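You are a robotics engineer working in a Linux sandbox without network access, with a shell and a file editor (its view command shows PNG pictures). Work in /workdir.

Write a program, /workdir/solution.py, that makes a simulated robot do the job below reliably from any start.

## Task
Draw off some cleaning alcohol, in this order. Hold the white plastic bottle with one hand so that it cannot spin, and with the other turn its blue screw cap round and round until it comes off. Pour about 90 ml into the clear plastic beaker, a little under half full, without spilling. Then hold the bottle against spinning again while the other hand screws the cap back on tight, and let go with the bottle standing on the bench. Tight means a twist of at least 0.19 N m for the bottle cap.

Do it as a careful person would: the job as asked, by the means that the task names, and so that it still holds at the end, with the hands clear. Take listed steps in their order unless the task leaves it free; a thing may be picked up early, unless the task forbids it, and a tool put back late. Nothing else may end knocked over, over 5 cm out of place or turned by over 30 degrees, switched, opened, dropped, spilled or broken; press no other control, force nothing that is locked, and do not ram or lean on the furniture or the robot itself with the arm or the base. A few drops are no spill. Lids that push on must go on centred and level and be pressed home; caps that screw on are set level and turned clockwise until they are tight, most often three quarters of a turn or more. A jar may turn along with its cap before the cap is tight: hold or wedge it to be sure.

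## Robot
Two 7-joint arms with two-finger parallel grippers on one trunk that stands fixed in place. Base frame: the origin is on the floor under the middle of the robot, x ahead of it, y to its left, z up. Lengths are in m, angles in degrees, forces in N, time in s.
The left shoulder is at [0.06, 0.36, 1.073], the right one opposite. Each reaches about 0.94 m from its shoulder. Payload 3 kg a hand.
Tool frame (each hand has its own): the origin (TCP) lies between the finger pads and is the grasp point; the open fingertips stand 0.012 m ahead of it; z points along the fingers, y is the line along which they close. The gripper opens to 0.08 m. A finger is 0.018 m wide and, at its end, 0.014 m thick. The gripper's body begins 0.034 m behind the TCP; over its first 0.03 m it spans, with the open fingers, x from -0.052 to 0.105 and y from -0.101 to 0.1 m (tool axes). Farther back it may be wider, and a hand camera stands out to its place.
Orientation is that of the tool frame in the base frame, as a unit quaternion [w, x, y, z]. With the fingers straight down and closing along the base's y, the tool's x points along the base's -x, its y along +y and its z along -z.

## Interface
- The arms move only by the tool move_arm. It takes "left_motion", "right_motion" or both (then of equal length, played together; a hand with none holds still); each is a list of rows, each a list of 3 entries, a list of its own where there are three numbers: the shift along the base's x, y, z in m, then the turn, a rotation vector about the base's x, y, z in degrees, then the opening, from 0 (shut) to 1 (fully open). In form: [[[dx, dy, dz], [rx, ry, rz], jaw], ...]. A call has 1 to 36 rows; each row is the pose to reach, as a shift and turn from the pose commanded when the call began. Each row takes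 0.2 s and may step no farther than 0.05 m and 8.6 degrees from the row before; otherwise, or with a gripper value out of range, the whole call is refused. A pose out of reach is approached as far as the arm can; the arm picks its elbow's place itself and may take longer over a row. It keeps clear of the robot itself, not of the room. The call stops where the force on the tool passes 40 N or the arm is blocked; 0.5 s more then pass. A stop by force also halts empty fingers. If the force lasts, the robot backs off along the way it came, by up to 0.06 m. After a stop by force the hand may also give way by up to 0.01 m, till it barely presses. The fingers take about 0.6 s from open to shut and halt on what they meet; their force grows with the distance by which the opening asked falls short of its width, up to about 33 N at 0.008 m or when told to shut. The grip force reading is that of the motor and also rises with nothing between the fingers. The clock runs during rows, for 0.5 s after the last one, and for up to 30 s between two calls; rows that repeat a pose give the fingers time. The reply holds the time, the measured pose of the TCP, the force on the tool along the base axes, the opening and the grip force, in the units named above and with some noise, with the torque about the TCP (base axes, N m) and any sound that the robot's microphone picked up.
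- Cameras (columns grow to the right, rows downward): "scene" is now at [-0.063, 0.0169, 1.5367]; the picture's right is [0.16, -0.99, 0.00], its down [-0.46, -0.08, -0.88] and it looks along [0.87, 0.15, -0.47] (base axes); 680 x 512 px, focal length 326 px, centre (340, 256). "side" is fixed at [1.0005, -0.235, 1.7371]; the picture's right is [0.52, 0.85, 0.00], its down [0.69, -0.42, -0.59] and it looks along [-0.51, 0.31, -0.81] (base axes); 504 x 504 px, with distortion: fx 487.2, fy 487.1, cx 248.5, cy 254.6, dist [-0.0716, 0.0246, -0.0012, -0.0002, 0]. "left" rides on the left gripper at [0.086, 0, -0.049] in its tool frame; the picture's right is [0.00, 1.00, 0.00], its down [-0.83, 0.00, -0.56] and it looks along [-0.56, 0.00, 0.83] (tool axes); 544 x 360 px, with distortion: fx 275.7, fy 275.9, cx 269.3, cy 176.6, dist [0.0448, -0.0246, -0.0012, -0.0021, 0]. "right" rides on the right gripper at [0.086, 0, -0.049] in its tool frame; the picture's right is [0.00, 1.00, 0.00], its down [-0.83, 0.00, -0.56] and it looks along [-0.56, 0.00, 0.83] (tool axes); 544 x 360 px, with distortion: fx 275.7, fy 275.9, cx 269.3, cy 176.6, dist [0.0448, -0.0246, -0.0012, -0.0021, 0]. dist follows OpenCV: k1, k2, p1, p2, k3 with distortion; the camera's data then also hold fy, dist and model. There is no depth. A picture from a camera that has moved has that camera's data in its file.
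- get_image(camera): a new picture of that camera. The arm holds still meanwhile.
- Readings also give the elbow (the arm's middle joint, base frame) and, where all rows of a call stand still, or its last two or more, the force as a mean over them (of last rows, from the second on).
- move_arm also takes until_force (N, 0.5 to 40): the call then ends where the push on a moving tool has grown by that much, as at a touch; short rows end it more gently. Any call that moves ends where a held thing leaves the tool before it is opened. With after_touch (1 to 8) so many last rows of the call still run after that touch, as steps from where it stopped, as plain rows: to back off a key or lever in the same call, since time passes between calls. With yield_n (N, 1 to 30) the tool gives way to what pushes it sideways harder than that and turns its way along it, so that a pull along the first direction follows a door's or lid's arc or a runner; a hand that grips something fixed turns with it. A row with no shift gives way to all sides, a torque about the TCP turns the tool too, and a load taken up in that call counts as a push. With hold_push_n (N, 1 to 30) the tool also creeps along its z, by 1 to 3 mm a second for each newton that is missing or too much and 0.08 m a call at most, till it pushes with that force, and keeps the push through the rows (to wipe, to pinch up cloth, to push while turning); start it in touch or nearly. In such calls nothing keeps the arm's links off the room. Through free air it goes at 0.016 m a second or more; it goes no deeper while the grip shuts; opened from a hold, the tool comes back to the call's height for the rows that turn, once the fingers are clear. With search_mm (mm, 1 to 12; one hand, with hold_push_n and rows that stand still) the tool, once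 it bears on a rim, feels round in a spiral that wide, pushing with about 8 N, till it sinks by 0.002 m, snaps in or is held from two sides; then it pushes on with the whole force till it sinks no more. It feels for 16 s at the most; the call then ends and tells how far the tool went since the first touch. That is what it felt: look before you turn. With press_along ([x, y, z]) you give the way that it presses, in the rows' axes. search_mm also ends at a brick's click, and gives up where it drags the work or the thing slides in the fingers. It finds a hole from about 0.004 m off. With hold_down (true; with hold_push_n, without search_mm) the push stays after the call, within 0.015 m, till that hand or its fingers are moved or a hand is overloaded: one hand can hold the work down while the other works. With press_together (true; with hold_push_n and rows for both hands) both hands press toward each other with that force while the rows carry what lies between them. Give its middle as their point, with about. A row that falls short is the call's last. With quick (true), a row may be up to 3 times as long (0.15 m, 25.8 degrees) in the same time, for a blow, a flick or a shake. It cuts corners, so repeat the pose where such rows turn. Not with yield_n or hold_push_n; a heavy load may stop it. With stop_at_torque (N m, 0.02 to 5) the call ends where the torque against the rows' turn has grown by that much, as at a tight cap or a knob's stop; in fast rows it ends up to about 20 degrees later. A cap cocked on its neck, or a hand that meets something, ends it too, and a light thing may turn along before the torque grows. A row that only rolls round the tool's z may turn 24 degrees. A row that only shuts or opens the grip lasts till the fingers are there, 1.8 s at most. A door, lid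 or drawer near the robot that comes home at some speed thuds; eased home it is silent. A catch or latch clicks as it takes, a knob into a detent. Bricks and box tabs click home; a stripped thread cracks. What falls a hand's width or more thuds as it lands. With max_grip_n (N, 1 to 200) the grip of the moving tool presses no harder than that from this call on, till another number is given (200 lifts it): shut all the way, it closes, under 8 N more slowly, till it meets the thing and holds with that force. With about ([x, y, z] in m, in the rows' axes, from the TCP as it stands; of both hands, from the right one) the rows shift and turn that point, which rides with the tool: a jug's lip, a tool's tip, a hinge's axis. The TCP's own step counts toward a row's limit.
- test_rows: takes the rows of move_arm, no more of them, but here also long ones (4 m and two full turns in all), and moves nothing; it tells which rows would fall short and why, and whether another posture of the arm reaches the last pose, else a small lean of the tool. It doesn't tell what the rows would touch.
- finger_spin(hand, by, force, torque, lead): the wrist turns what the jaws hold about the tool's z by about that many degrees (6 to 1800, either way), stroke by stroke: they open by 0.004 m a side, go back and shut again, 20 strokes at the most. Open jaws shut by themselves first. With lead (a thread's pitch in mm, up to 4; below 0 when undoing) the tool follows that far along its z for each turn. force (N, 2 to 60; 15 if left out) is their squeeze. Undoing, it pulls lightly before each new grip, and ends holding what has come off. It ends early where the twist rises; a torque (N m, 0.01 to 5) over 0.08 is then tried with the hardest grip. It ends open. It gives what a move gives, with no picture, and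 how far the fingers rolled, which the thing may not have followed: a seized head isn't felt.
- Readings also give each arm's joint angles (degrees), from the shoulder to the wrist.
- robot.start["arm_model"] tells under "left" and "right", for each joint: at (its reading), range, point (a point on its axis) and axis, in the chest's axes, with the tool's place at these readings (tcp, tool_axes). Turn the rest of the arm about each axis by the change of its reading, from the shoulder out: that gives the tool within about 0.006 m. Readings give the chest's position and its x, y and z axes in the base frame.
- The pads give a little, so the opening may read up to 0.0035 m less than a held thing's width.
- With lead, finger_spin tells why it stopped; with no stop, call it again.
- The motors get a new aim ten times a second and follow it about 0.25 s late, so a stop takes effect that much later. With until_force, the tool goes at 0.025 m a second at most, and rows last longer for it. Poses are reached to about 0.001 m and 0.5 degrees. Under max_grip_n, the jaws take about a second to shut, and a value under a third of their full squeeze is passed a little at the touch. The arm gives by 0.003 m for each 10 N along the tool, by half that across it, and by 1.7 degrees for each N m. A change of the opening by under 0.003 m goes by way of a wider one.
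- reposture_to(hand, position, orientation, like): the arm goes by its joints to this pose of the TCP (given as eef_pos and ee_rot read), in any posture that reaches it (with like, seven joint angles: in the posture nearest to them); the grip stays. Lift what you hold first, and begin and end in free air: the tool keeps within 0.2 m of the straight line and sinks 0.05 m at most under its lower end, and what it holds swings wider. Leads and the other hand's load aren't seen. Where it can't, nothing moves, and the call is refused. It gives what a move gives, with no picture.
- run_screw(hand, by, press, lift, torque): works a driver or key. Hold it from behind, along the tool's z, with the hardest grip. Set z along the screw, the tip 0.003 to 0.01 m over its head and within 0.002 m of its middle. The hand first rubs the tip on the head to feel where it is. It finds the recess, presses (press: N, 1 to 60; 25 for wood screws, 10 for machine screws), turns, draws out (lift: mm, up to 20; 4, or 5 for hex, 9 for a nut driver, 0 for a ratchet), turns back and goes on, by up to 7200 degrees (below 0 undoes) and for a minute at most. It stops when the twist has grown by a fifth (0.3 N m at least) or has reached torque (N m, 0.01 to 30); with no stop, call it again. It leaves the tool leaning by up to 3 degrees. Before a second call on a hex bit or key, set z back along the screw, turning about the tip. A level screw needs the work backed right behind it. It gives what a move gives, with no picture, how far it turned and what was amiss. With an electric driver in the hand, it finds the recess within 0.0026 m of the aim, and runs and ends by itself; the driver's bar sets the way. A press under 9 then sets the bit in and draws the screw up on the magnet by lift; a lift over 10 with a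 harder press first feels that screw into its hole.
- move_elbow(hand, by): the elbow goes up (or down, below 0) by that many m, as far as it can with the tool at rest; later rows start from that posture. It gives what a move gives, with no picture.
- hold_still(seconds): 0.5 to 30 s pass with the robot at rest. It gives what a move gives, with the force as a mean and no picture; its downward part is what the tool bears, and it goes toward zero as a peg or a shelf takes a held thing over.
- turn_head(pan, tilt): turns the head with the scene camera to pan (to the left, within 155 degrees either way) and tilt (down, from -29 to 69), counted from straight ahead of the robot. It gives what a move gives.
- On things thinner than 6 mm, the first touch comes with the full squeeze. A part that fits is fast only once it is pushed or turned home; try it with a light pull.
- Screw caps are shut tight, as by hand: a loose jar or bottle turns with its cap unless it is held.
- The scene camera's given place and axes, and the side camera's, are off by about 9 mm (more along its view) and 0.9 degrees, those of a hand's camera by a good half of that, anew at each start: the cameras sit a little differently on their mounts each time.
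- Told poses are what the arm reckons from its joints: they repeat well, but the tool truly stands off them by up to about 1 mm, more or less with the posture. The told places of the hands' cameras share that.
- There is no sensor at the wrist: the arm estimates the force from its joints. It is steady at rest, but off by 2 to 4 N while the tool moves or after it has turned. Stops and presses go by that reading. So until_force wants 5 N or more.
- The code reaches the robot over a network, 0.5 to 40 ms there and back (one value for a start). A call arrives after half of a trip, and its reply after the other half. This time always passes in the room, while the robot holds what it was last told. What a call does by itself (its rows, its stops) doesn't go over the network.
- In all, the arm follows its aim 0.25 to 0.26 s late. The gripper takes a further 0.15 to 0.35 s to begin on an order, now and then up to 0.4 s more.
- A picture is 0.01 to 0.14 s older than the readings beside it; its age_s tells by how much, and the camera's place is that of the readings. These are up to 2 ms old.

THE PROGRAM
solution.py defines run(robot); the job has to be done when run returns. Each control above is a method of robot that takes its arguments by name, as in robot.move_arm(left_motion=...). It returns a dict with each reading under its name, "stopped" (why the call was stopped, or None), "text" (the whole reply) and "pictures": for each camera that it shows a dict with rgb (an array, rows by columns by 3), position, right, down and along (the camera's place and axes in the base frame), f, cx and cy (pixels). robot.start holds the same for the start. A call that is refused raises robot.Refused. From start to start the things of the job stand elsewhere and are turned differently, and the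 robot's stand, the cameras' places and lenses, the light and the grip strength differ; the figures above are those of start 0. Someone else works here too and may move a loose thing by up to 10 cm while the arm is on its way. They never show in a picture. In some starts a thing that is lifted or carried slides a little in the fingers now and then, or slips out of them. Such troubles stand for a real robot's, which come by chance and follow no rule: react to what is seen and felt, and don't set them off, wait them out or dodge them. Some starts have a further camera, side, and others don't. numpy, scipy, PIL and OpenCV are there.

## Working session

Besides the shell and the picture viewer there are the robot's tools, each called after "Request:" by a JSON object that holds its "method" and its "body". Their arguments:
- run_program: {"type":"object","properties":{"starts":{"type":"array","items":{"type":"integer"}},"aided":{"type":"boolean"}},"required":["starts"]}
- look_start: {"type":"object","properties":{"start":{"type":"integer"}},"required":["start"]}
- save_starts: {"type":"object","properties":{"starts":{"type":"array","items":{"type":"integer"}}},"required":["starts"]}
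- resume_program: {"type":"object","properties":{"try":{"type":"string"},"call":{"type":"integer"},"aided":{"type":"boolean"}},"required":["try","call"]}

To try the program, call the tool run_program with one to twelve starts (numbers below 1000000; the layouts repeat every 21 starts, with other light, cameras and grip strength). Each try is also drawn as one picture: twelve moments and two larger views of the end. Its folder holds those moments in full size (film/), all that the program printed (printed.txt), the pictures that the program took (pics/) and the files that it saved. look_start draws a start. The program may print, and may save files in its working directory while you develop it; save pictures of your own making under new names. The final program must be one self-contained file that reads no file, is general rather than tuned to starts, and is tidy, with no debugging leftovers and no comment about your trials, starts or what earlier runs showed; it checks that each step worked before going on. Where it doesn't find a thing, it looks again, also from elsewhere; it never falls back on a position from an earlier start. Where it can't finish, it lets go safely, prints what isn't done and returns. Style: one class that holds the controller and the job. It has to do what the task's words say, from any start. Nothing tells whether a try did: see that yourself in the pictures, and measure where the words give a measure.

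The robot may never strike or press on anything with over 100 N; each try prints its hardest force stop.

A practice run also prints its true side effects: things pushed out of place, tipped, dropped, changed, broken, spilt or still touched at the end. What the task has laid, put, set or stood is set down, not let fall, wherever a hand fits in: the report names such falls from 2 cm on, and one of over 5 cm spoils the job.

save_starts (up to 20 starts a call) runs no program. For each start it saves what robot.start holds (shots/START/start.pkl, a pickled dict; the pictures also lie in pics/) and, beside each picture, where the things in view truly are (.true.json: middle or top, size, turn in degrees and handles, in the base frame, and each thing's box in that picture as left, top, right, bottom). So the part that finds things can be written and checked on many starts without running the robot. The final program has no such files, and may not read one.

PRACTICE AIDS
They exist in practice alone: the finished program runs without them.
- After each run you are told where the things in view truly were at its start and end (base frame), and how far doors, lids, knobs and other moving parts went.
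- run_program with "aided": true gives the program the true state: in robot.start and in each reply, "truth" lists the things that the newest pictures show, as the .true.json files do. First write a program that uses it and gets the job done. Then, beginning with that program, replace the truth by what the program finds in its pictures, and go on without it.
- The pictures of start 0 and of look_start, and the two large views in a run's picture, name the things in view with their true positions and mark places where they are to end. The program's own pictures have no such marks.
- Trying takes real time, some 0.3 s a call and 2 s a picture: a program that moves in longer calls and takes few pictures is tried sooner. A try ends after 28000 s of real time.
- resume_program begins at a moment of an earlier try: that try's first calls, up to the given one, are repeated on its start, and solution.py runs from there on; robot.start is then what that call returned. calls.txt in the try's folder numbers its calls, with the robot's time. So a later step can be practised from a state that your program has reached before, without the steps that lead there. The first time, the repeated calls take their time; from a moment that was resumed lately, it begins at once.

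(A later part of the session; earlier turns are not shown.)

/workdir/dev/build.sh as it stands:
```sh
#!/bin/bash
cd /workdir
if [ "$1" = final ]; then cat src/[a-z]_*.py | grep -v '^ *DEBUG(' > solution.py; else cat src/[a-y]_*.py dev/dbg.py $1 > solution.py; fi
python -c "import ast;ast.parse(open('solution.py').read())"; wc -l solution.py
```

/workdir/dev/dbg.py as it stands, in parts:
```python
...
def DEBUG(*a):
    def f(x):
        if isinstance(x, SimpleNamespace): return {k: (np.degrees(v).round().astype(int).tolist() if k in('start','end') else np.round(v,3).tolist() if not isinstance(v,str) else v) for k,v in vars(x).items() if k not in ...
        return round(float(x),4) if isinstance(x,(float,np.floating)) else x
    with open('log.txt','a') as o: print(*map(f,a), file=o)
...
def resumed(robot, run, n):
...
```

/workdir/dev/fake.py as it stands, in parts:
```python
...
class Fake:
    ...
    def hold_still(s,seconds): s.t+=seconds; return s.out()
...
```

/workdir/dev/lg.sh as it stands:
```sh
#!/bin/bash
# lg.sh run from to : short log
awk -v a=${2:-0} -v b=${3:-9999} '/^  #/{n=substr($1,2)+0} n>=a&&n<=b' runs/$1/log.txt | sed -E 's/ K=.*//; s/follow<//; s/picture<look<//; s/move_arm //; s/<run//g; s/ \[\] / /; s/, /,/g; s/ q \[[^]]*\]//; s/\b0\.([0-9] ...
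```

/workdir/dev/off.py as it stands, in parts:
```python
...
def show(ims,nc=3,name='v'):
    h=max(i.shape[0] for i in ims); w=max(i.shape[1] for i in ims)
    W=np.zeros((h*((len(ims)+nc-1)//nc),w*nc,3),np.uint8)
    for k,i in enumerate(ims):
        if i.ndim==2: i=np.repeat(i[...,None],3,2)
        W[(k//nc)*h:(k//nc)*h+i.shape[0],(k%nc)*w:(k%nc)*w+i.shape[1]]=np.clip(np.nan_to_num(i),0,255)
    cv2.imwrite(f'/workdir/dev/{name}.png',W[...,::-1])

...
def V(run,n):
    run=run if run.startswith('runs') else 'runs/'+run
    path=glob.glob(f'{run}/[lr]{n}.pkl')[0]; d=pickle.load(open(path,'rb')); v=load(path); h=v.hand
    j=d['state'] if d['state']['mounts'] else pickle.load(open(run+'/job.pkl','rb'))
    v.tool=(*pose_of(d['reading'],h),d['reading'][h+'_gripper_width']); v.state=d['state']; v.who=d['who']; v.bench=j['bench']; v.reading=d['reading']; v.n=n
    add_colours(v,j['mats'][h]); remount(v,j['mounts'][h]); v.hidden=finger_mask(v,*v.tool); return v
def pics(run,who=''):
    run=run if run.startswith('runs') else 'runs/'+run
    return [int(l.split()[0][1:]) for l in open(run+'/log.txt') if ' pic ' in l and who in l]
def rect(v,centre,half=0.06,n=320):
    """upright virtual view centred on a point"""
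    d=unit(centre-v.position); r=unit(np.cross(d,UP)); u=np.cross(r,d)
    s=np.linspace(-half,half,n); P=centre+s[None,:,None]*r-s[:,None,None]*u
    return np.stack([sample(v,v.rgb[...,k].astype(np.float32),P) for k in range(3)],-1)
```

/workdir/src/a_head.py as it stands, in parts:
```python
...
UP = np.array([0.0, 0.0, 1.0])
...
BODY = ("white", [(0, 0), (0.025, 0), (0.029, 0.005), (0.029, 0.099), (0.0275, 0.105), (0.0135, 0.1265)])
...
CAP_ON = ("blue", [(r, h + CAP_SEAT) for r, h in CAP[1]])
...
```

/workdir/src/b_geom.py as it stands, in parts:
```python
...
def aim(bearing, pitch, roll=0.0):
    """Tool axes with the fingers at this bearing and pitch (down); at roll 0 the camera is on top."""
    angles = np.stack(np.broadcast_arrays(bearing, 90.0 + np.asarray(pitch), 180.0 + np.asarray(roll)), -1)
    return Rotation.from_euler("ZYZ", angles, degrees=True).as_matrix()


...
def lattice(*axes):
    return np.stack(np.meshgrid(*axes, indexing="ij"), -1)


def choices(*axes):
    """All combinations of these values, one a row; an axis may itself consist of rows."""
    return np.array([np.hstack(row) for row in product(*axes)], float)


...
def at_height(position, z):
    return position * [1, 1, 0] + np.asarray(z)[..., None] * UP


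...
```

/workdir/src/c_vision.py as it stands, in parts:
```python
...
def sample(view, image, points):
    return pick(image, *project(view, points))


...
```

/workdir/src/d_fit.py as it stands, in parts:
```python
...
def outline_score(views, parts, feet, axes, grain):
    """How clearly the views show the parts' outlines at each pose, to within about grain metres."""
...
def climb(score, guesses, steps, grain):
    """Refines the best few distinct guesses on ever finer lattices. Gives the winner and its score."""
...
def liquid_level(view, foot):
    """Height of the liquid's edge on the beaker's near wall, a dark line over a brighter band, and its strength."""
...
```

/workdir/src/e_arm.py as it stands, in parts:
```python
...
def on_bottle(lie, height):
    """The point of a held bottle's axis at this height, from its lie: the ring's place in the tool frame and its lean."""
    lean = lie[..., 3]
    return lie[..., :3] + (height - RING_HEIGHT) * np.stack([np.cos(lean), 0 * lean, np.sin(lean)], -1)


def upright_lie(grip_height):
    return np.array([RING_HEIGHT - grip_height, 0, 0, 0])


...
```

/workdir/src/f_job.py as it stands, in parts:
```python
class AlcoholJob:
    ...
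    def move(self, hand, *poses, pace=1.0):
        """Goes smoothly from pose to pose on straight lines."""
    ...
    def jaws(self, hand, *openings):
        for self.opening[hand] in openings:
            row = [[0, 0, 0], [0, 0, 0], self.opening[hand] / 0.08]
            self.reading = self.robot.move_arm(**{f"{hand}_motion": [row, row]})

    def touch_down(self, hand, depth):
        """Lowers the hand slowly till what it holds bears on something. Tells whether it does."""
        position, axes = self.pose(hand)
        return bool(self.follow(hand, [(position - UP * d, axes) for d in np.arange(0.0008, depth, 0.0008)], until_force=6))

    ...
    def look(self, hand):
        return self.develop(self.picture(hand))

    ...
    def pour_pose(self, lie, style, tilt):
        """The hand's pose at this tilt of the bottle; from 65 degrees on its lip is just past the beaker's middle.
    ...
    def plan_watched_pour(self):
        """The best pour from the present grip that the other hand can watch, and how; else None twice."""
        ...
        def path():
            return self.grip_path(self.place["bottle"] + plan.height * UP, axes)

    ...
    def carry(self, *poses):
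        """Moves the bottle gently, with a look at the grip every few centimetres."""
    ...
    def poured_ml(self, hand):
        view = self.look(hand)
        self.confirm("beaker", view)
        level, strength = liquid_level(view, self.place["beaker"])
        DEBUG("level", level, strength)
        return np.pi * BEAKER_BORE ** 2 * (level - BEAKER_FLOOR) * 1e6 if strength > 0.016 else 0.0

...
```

View /workdir/dev/v.png

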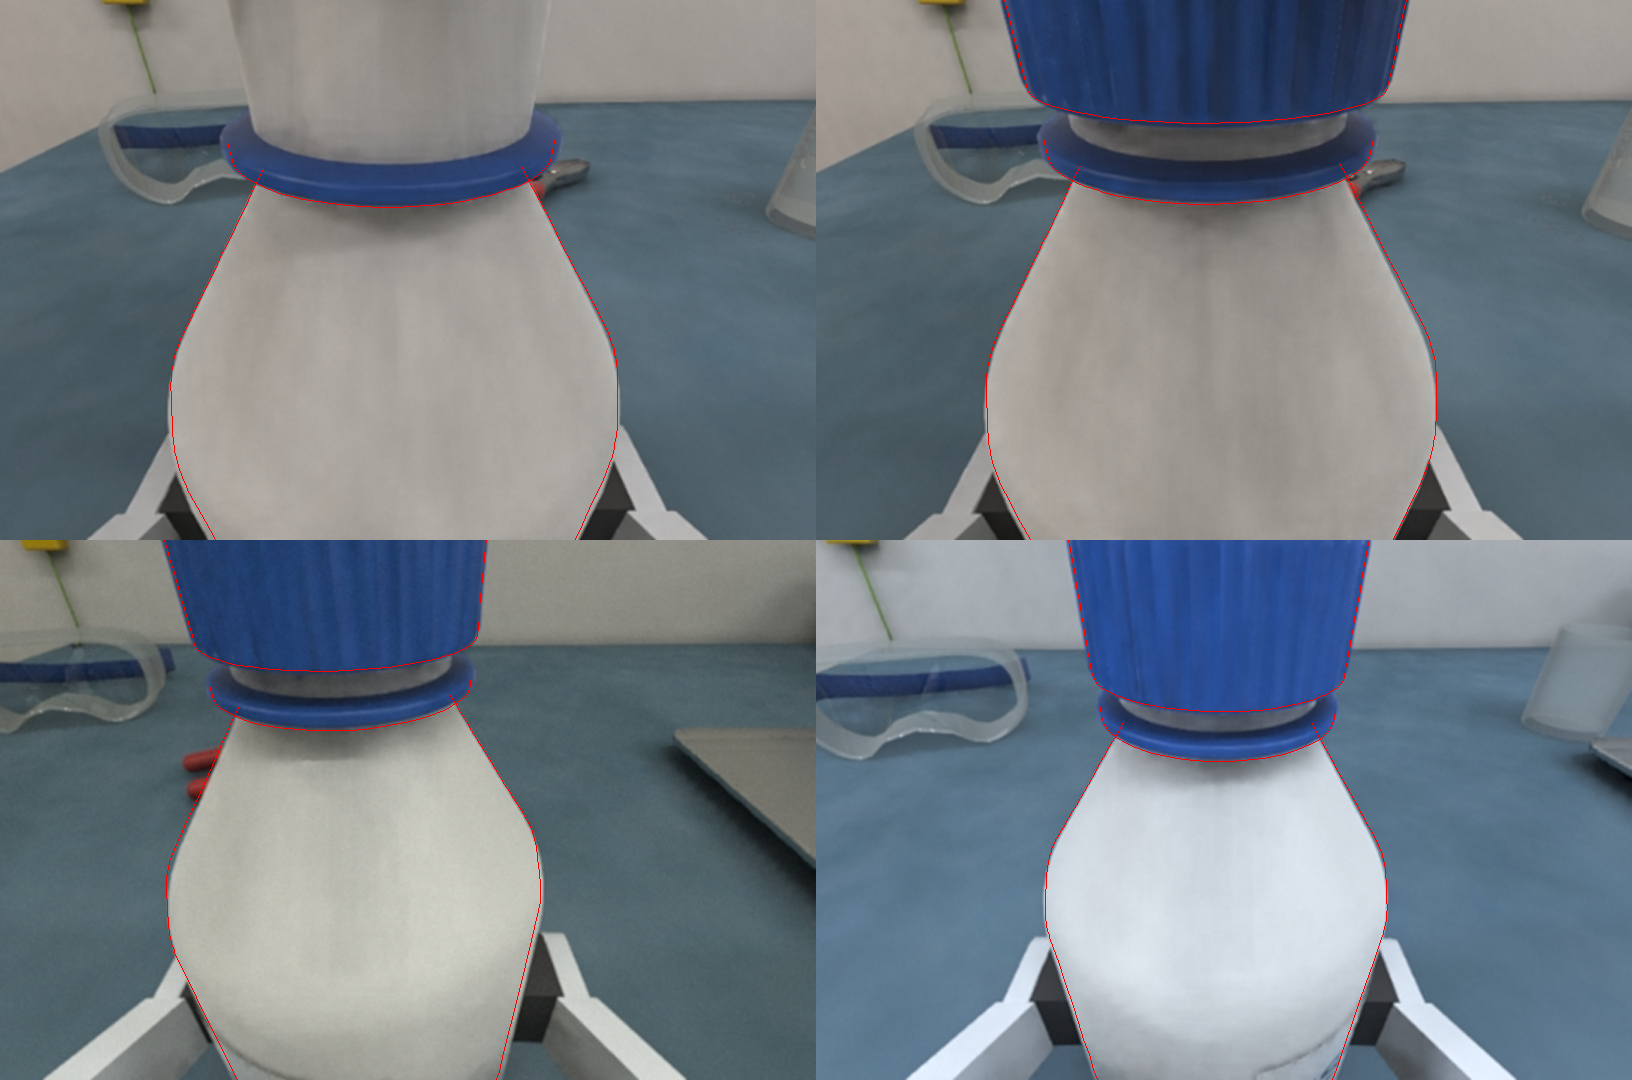

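```bash
cd /workdir && cat > dev/t.py <<'EOF'
exec(open('/workdir/dev/off.py').read())
RING = ("blue", [(0, 0.129), (0.0157, 0.129), (0.016, 0.1297), (0.0158, 0.1306)])
for run in ('018_start0',):
  res=[]
  for n in pics(run,'see_b'):
    v=V(run,n); p,R,w=v.tool; parts=(BODY,RING,CAP_ON) if v.state['capped'] else (BODY,RING); v.hidden[:]=False
    def score(lies, grain):
        feet = on_bottle(lies, 0.0)
        return outline_score([v], parts, p + feet @ R.T, (on_bottle(lies, 1.0) - feet) @ R.T, grain)
    slides = choices(np.arange(-0.045, 0.0091, 0.003), [0], np.arange(-0.018, 0.0331, 0.003), np.arange(-4, 5) * 0.09)
    st=np.array([0.003, 0.001, 0.003, 0.06]); t=time.time()
    l,s=climb(score,upright_lie(.062)+[.001,0,0,0.03]+slides,st, 0.003); t1=time.time()
    r=optimize.minimize(lambda x:-score(x[None],0.00075)[0],l,method='Nelder-Mead',options=dict(initial_simplex=np.vstack([l,l+np.diag(st)/2]),xatol=1e-3,fatol=1e-3,maxfev=200))
    k=np.array([1000,1000,1000,57.3])
    print(n,(l*k).round(1),round(s,2),'|',(r.x*k).round(1),round(-r.fun,3),r.nfev,round(t1-t,2),round(time.time()-t1,2))
EOF
python dev/t.py
```

```text
34 [68.3  2.6  1.5 -3.1] 0.66 | [67.6  2.3  1.4 -0.4] 0.625 109 0.62 1.36
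63 [67.5  1.2  2.1  1.4] 0.66 | [67.5  1.2  1.8  0.8] 0.635 79 0.29 0.41
65 [67.7  1.2  1.8  1.5] 0.68 | [67.7  1.3  1.5  0.9] 0.668 80 0.49 0.71
67 [67.8  0.8  1.9  1.4] 0.64 | [67.8  0.9  1.6  0.8] 0.633 78 0.47 0.65
69 [67.4  0.8  2.   1.4] 0.61 | [67.5  0.9  1.6  0.8] 0.6 99 0.5 0.94
72 [67.9  0.9  1.7  0.3] 0.51 | [67.6  0.8  1.9  1. ] 0.511 72 0.5 0.65
74 [67.7  1.1  1.9  1.3] 0.57 | [67.7  1.1  1.6  0.7] 0.56 72 0.54 0.68
76 [67.6  1.1  2.4  1.3] 0.59 | [67.4  1.   2.5  1.9] 0.574 77 0.54 0.64
78 [67.3  1.2  2.1  1.6] 0.66 | [67.3  1.2  1.9  1.1] 0.635 87 0.44 0.73
82 [67.3  1.6  2.1  1.7] 0.63 | [67.3  1.6  1.7  1.2] 0.612 80 0.3 0.54
86 [67.8  1.3  2.2  1.6] 0.58 | [67.7  1.4  1.9  1.2] 0.555 79 0.48 0.62
90 [67.4  1.2  2.5  2. ] 0.55 | [67.5  1.2  2.1  1.2] 0.54 92 0.49 0.39
94 [67.5  1.7  1.8  1.7] 0.53 | [67.4  1.8  1.5  1.1] 0.519 102 0.28 0.47
99 [67.9  0.9  1.7  0.6] 0.51 | [67.4  1.   2.   1.1] 0.51 74 0.26 0.32
104 [66.4  1.8  4.4  3.3] 0.51 | [65.9  2.2  5.   3.4] 0.513 80 0.55 0.66
```

```bash
cd /workdir && cat > dev/lv.py <<'EOF'
exec(open('/workdir/dev/off.py').read())
ims=[]
for run in sys.argv[1:]:
  for n in pics(run,'poured')[2:]:
    v=V(run,n); f=v.state['place']['beaker']; l,s=liquid_level(v,f)
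    im=np.clip(np.nan_to_num(rect(v,f+0.05*UP,0.06,260))*1.6-50,0,255).astype(np.uint8)
    cv2.putText(im,f'{n} {l*1000:.1f} {s:.3f}',(3,255),0,.5,(255,255,0)); ims.append(im)
show(ims,5)
EOF
python dev/lv.py 019_start0
```

```text
(no output)
```

View /workdir/dev/v.png

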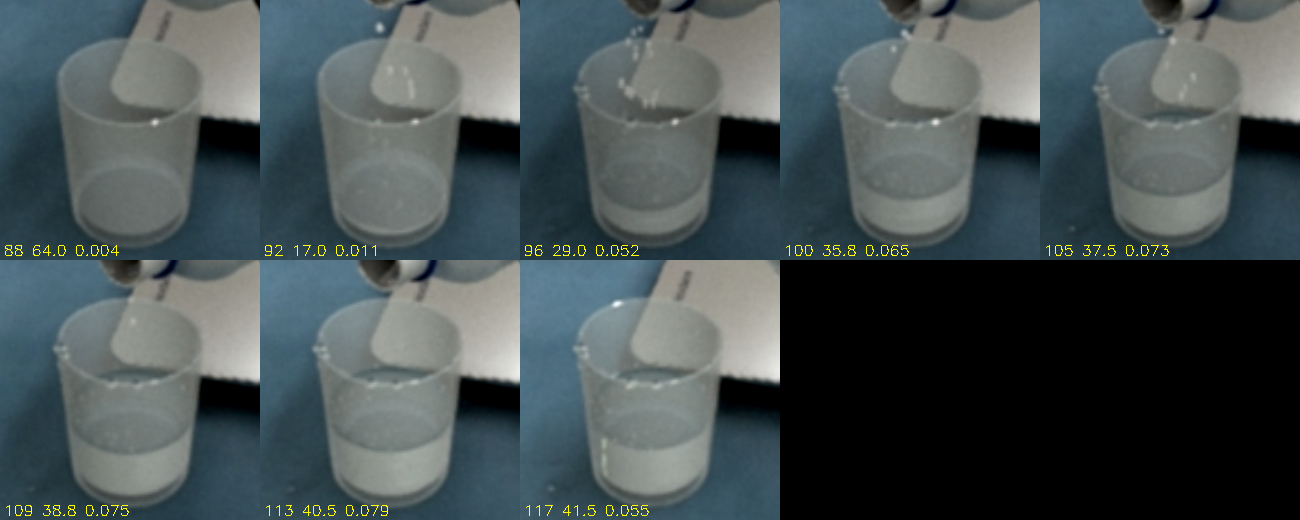

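```bash
cd /workdir && dev/lg.sh 019_start0 58 63 300; cat > dev/x3.py <<'EOF'

def run(robot):
    j=resumed(robot,'019_start0',61); h='right'; w='left'; j.to_pour=True
    j.require_grip=lambda:None
    plan,watch=j.plan_watched_pour(); DEBUG(plan)
    g=j.grip; T=lambda t:j.pour_pose(g.lie,plan.style,t)
    j.carry(*plan.path[1:3]); j.carry(T(0))
    def weigh():
        p,R=T(0); q=np.array([.765,-.25,p[2]]); R2=aim(-10,0.)
        j.move(h,(np.array([p[0],-.2,p[2]]),R),(q,R2),(at_height(q,.92+.062+.01),R2),pace=.6); j.touch_down(h,.02); j.jaws(h,.06,.064,.08)
        q2=at_height(q,.92+.062)
        j.move(h,(q2,R2),(q2-.13*R2[:,2],R2),pace=.6); j.look(h); j.robot.get_image(camera='scene') if 0 else 0
        j.move(h,(q2,R2),pace=.5); j.jaws(h,.064,0.)
        j.move(h,(q,R2),(np.array([p[0],-.2,p[2]]),R),T(0),pace=.6)
    weigh()
    for ts in ((79,82,84),(84,86.5),(86,88,89.7),(90,92)):
        j.move(h,T(45),pace=.6); j.move(w,watch.low); j.move(h,T(65),pace=.6)
        for t in ts:
            j.move(h,T(t),pace=.25); j.reading=j.robot.hold_still(seconds=4)
        j.poured_ml(w)
        j.move(h,T(65),T(45),pace=.6); j.reading=j.robot.hold_still(seconds=2); j.poured_ml(w)
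        j.move(w,watch.high); j.move(h,T(0),pace=.6)
        weigh()
EOF
dev/build.sh dev/x3.py
```

```text
  #58 left move<rise<lay_cap_aside t 140.2 [.6745,.3995,1.1821] F [.1,.9,-.6] w .0798 B=[.61,.189,.976]/0 C=[.676,.399,.91]/0
pour {'cost': 2.089,'style': [-29.694,-1.0,50.0,-30.0],'lift': .018,'end': [-1,32,25,91,-63,53,-187]} watch 1.6247 [.7818 .0811 1.0487] [ 41.  29. -49.  93. 102.  86.  69.]
  #59 reposture_to left travel<pour t 142.6 [.689,.2978,1.1622] F [.8,.6,-.5] w .0798 B=[.61,.189,.976]/0 C=[.676,.399,.91]/0
  #60 reposture_to left travel<pour t 144.1 [.72,.2166,1.1624] F [.9,.6,-1.3] w .0798 B=[.61,.189,.976]/0 C=[.676,.399,.91]/0
  #61 reposture_to left travel<pour t 145.6 [.7607,.1672,1.1827] F [1.5,.9,-1.6] w .0798 B=[.61,.189,.976]/0 C=[.676,.399,.91]/0
  #62 pic left pour B=[.61,.189,.976]/0 C=[.676,.399,.91]/0
confirm beaker [ .8268 -.1069  .9023] .4098
  #63 right move<carry<pour t 147.0 [.6075,.1892,.9825] F [.1,.1,-2.5] w .0573 B=[.61,.189,.994]/0 C=[.676,.399,.91]/0
1178 solution.py
```

```bash
cd /workdir && sed -i "s/'019_start0',61/'019_start0',62/" dev/x3.py && dev/build.sh dev/x3.py
```

```text
1178 solution.py
```

Request:
{"method": "resume_program", "body": {"try": "runs/019_start0", "call": 61, "aided": true}}

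```text
start 0: the program ran to its end; ended at 501 s after 128 calls; force stops 0; side effects: ipa bottle is still touched; picture: runs/021_start0/film.png
truly, at the start (base frame, m): isopropanol bottle middle [0.61, 0.19, 0.976], turned 91.0 degrees; plastic beaker middle [0.827, -0.106, 0.942], turned -100.0 degrees; bottle cap middle [0.61, 0.19, 1.045], turned 91.0 degrees; parts scale tare button middle [0.662, -0.305, 0.921], slid to -0.0 (shut 0.0, open 0.002)
truly, at the end (base frame, m): isopropanol bottle middle [0.738, -0.098, 1.03], turned 45.0 degrees; plastic beaker middle [0.827, -0.106, 0.942], turned -100.0 degrees; parts scale middle [0.748, -0.25, 0.911], turned -90.0 degrees; parts scale tare button middle [0.662, -0.305, 0.921], slid to -0.0 (shut 0.0, open 0.002); pliers middle [0.873, 0.095, 0.91], turned -60.0 degrees; left rework bench drawer middle [0.746, 0.129, 0.778], slid to 0.0 (shut 0.0, open 0.415); safety goggles middle [0.948, 0.35, 0.939], turned -70.0 degrees; bottle cap middle [0.676, 0.399, 0.91], turned 162.0 degrees; brass spacer middle [0.771, -0.45, 0.906], turned 15.0 degrees; brass spacer middle [0.737, -0.515, 0.906], turned 62.0 degrees
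truly, parts that move: parts scale tare button slides from 0 (shut) to 2 (open) mm: -0 at the start, -0 to -0 on the way, -0 at the end; left rework bench drawer slides from 0 (shut) to 415 (open) mm: 0 at the start, 0 to 0 on the way, 0 at the end; right rework bench drawer slides from 0 (shut) to 415 (open) mm: 0 at the start, 0 to 0 on the way, 0 at the end
```

```bash
cd /workdir && grep level runs/021_start0/log.txt | tr '\n' ';'; cat > dev/t.py <<'EOF'
exec(open('/workdir/dev/off.py').read())
ims=[]
for n in pics('021_start0','weigh'):
    v=V('021_start0',n); P=lattice(np.linspace(.72,.62,130),np.linspace(-.15,-.35,260),[.92])[:,:,0]
    ims.append(np.stack([sample(v,v.rgb[...,k].astype(np.float32),P) for k in range(3)],-1))
ims.append(ims[0]*0)
for n in pics('021_start0','poured')[1::2]:
    v=V('021_start0',n); ims.append(rect(v,v.state['place']['beaker']+0.04*UP,0.06,260)*1.6-50)
show(ims,5)
EOF
python dev/t.py
```

```text
level 0.019 0.0476;level 0.019 0.0525;level 0.0308 0.0626;level 0.0305 0.0565;level 0.0368 0.075;level 0.0378 0.0597;level 0.0453 0.0584;level 0.047 0.0288;
```

View /workdir/dev/v.png

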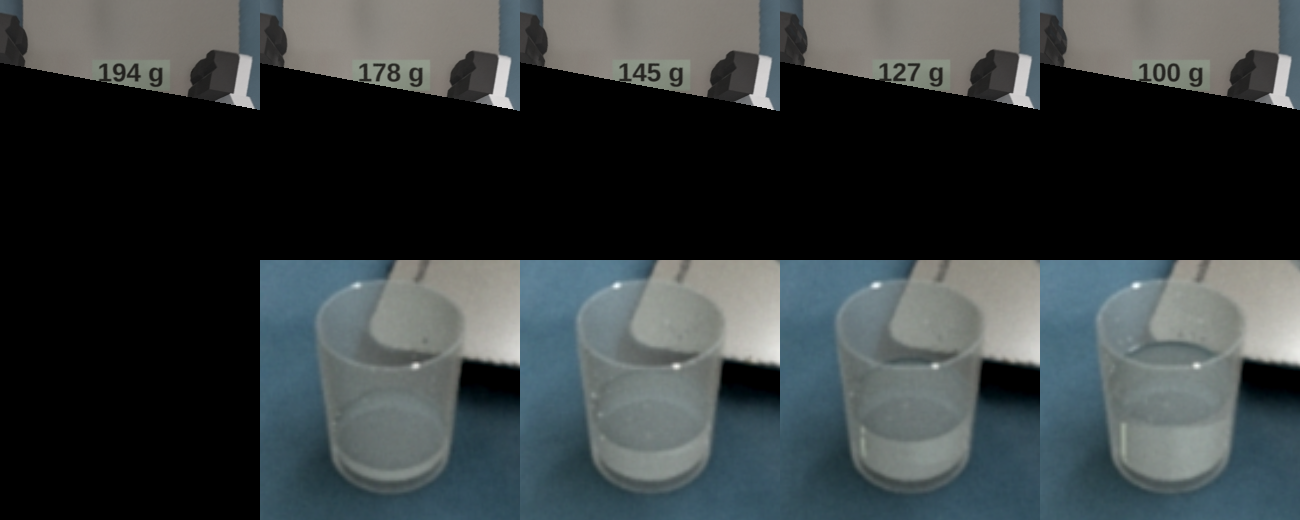

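```bash
cd /workdir && python - <<'EOF'
s=open('dev/x3.py').read()
i=s.index("    weigh()\n    for ts")
s=s[:i]+'''    b=j.place['beaker'].copy(); j.place['beaker']=b+[-.1,.03,0]
    j.move(h,T(0),T(45),T(65),T(80),pace=.6)
    for t in (86,92,98,104,110,116,122,128):
        try: j.move(h,(T(t)[0]+UP*max(0,t-95)*.001,T(t)[1]),pace=.25)
        except RuntimeError as e: DEBUG(e); break
        j.reading=j.robot.hold_still(seconds=3)
    j.move(h,T(90),T(65),T(45),T(0),pace=.6); j.place['beaker']=b; j.move(h,T(0))
    weigh()
'''
open('dev/x4.py','w').write(s)
EOF
dev/build.sh dev/x4.py
```

```text
1177 solution.py
```

Request:
{"method": "resume_program", "body": {"try": "runs/019_start0", "call": 61, "aided": true}}

```text
start 0: the program ran to its end; ended at 263 s after 41 calls; force stops 0; side effects: spilled 160 ml or g; ipa bottle is still touched; something was spilt; picture: runs/022_start0/film.png
truly, at the start (base frame, m): isopropanol bottle middle [0.61, 0.19, 0.976], turned 91.0 degrees; plastic beaker middle [0.827, -0.106, 0.942], turned -100.0 degrees; bottle cap middle [0.61, 0.19, 1.045], turned 91.0 degrees; parts scale tare button middle [0.662, -0.305, 0.921], slid to -0.0 (shut 0.0, open 0.002)
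truly, at the end (base frame, m): isopropanol bottle middle [0.736, -0.094, 1.031], turned 36.0 degrees; plastic beaker middle [0.827, -0.106, 0.942], turned -100.0 degrees; parts scale middle [0.748, -0.25, 0.911], turned -90.0 degrees; parts scale tare button middle [0.662, -0.305, 0.921], slid to -0.0 (shut 0.0, open 0.002); pliers middle [0.873, 0.095, 0.91], turned -60.0 degrees; left rework bench drawer middle [0.746, 0.129, 0.778], slid to 0.0 (shut 0.0, open 0.415); safety goggles middle [0.948, 0.35, 0.939], turned -70.0 degrees; bottle cap middle [0.676, 0.399, 0.91], turned 162.0 degrees; brass spacer middle [0.771, -0.45, 0.906], turned 15.0 degrees; brass spacer middle [0.737, -0.515, 0.906], turned 62.0 degrees
truly, parts that move: parts scale tare button slides from 0 (shut) to 2 (open) mm: -0 at the start, -0 to -0 on the way, -0 at the end; left rework bench drawer slides from 0 (shut) to 415 (open) mm: 0 at the start, 0 to 0 on the way, 0 at the end; right rework bench drawer slides from 0 (shut) to 415 (open) mm: 0 at the start, 0 to 0 on the way, 0 at the end
```

```bash
cd /workdir && cat > dev/t.py <<'EOF'
exec(open('/workdir/dev/off.py').read())
show([V('022_start0',n).rgb for n in pics('022_start0','weigh')],1)
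EOF
python dev/t.py
```

```text
(no output)
```

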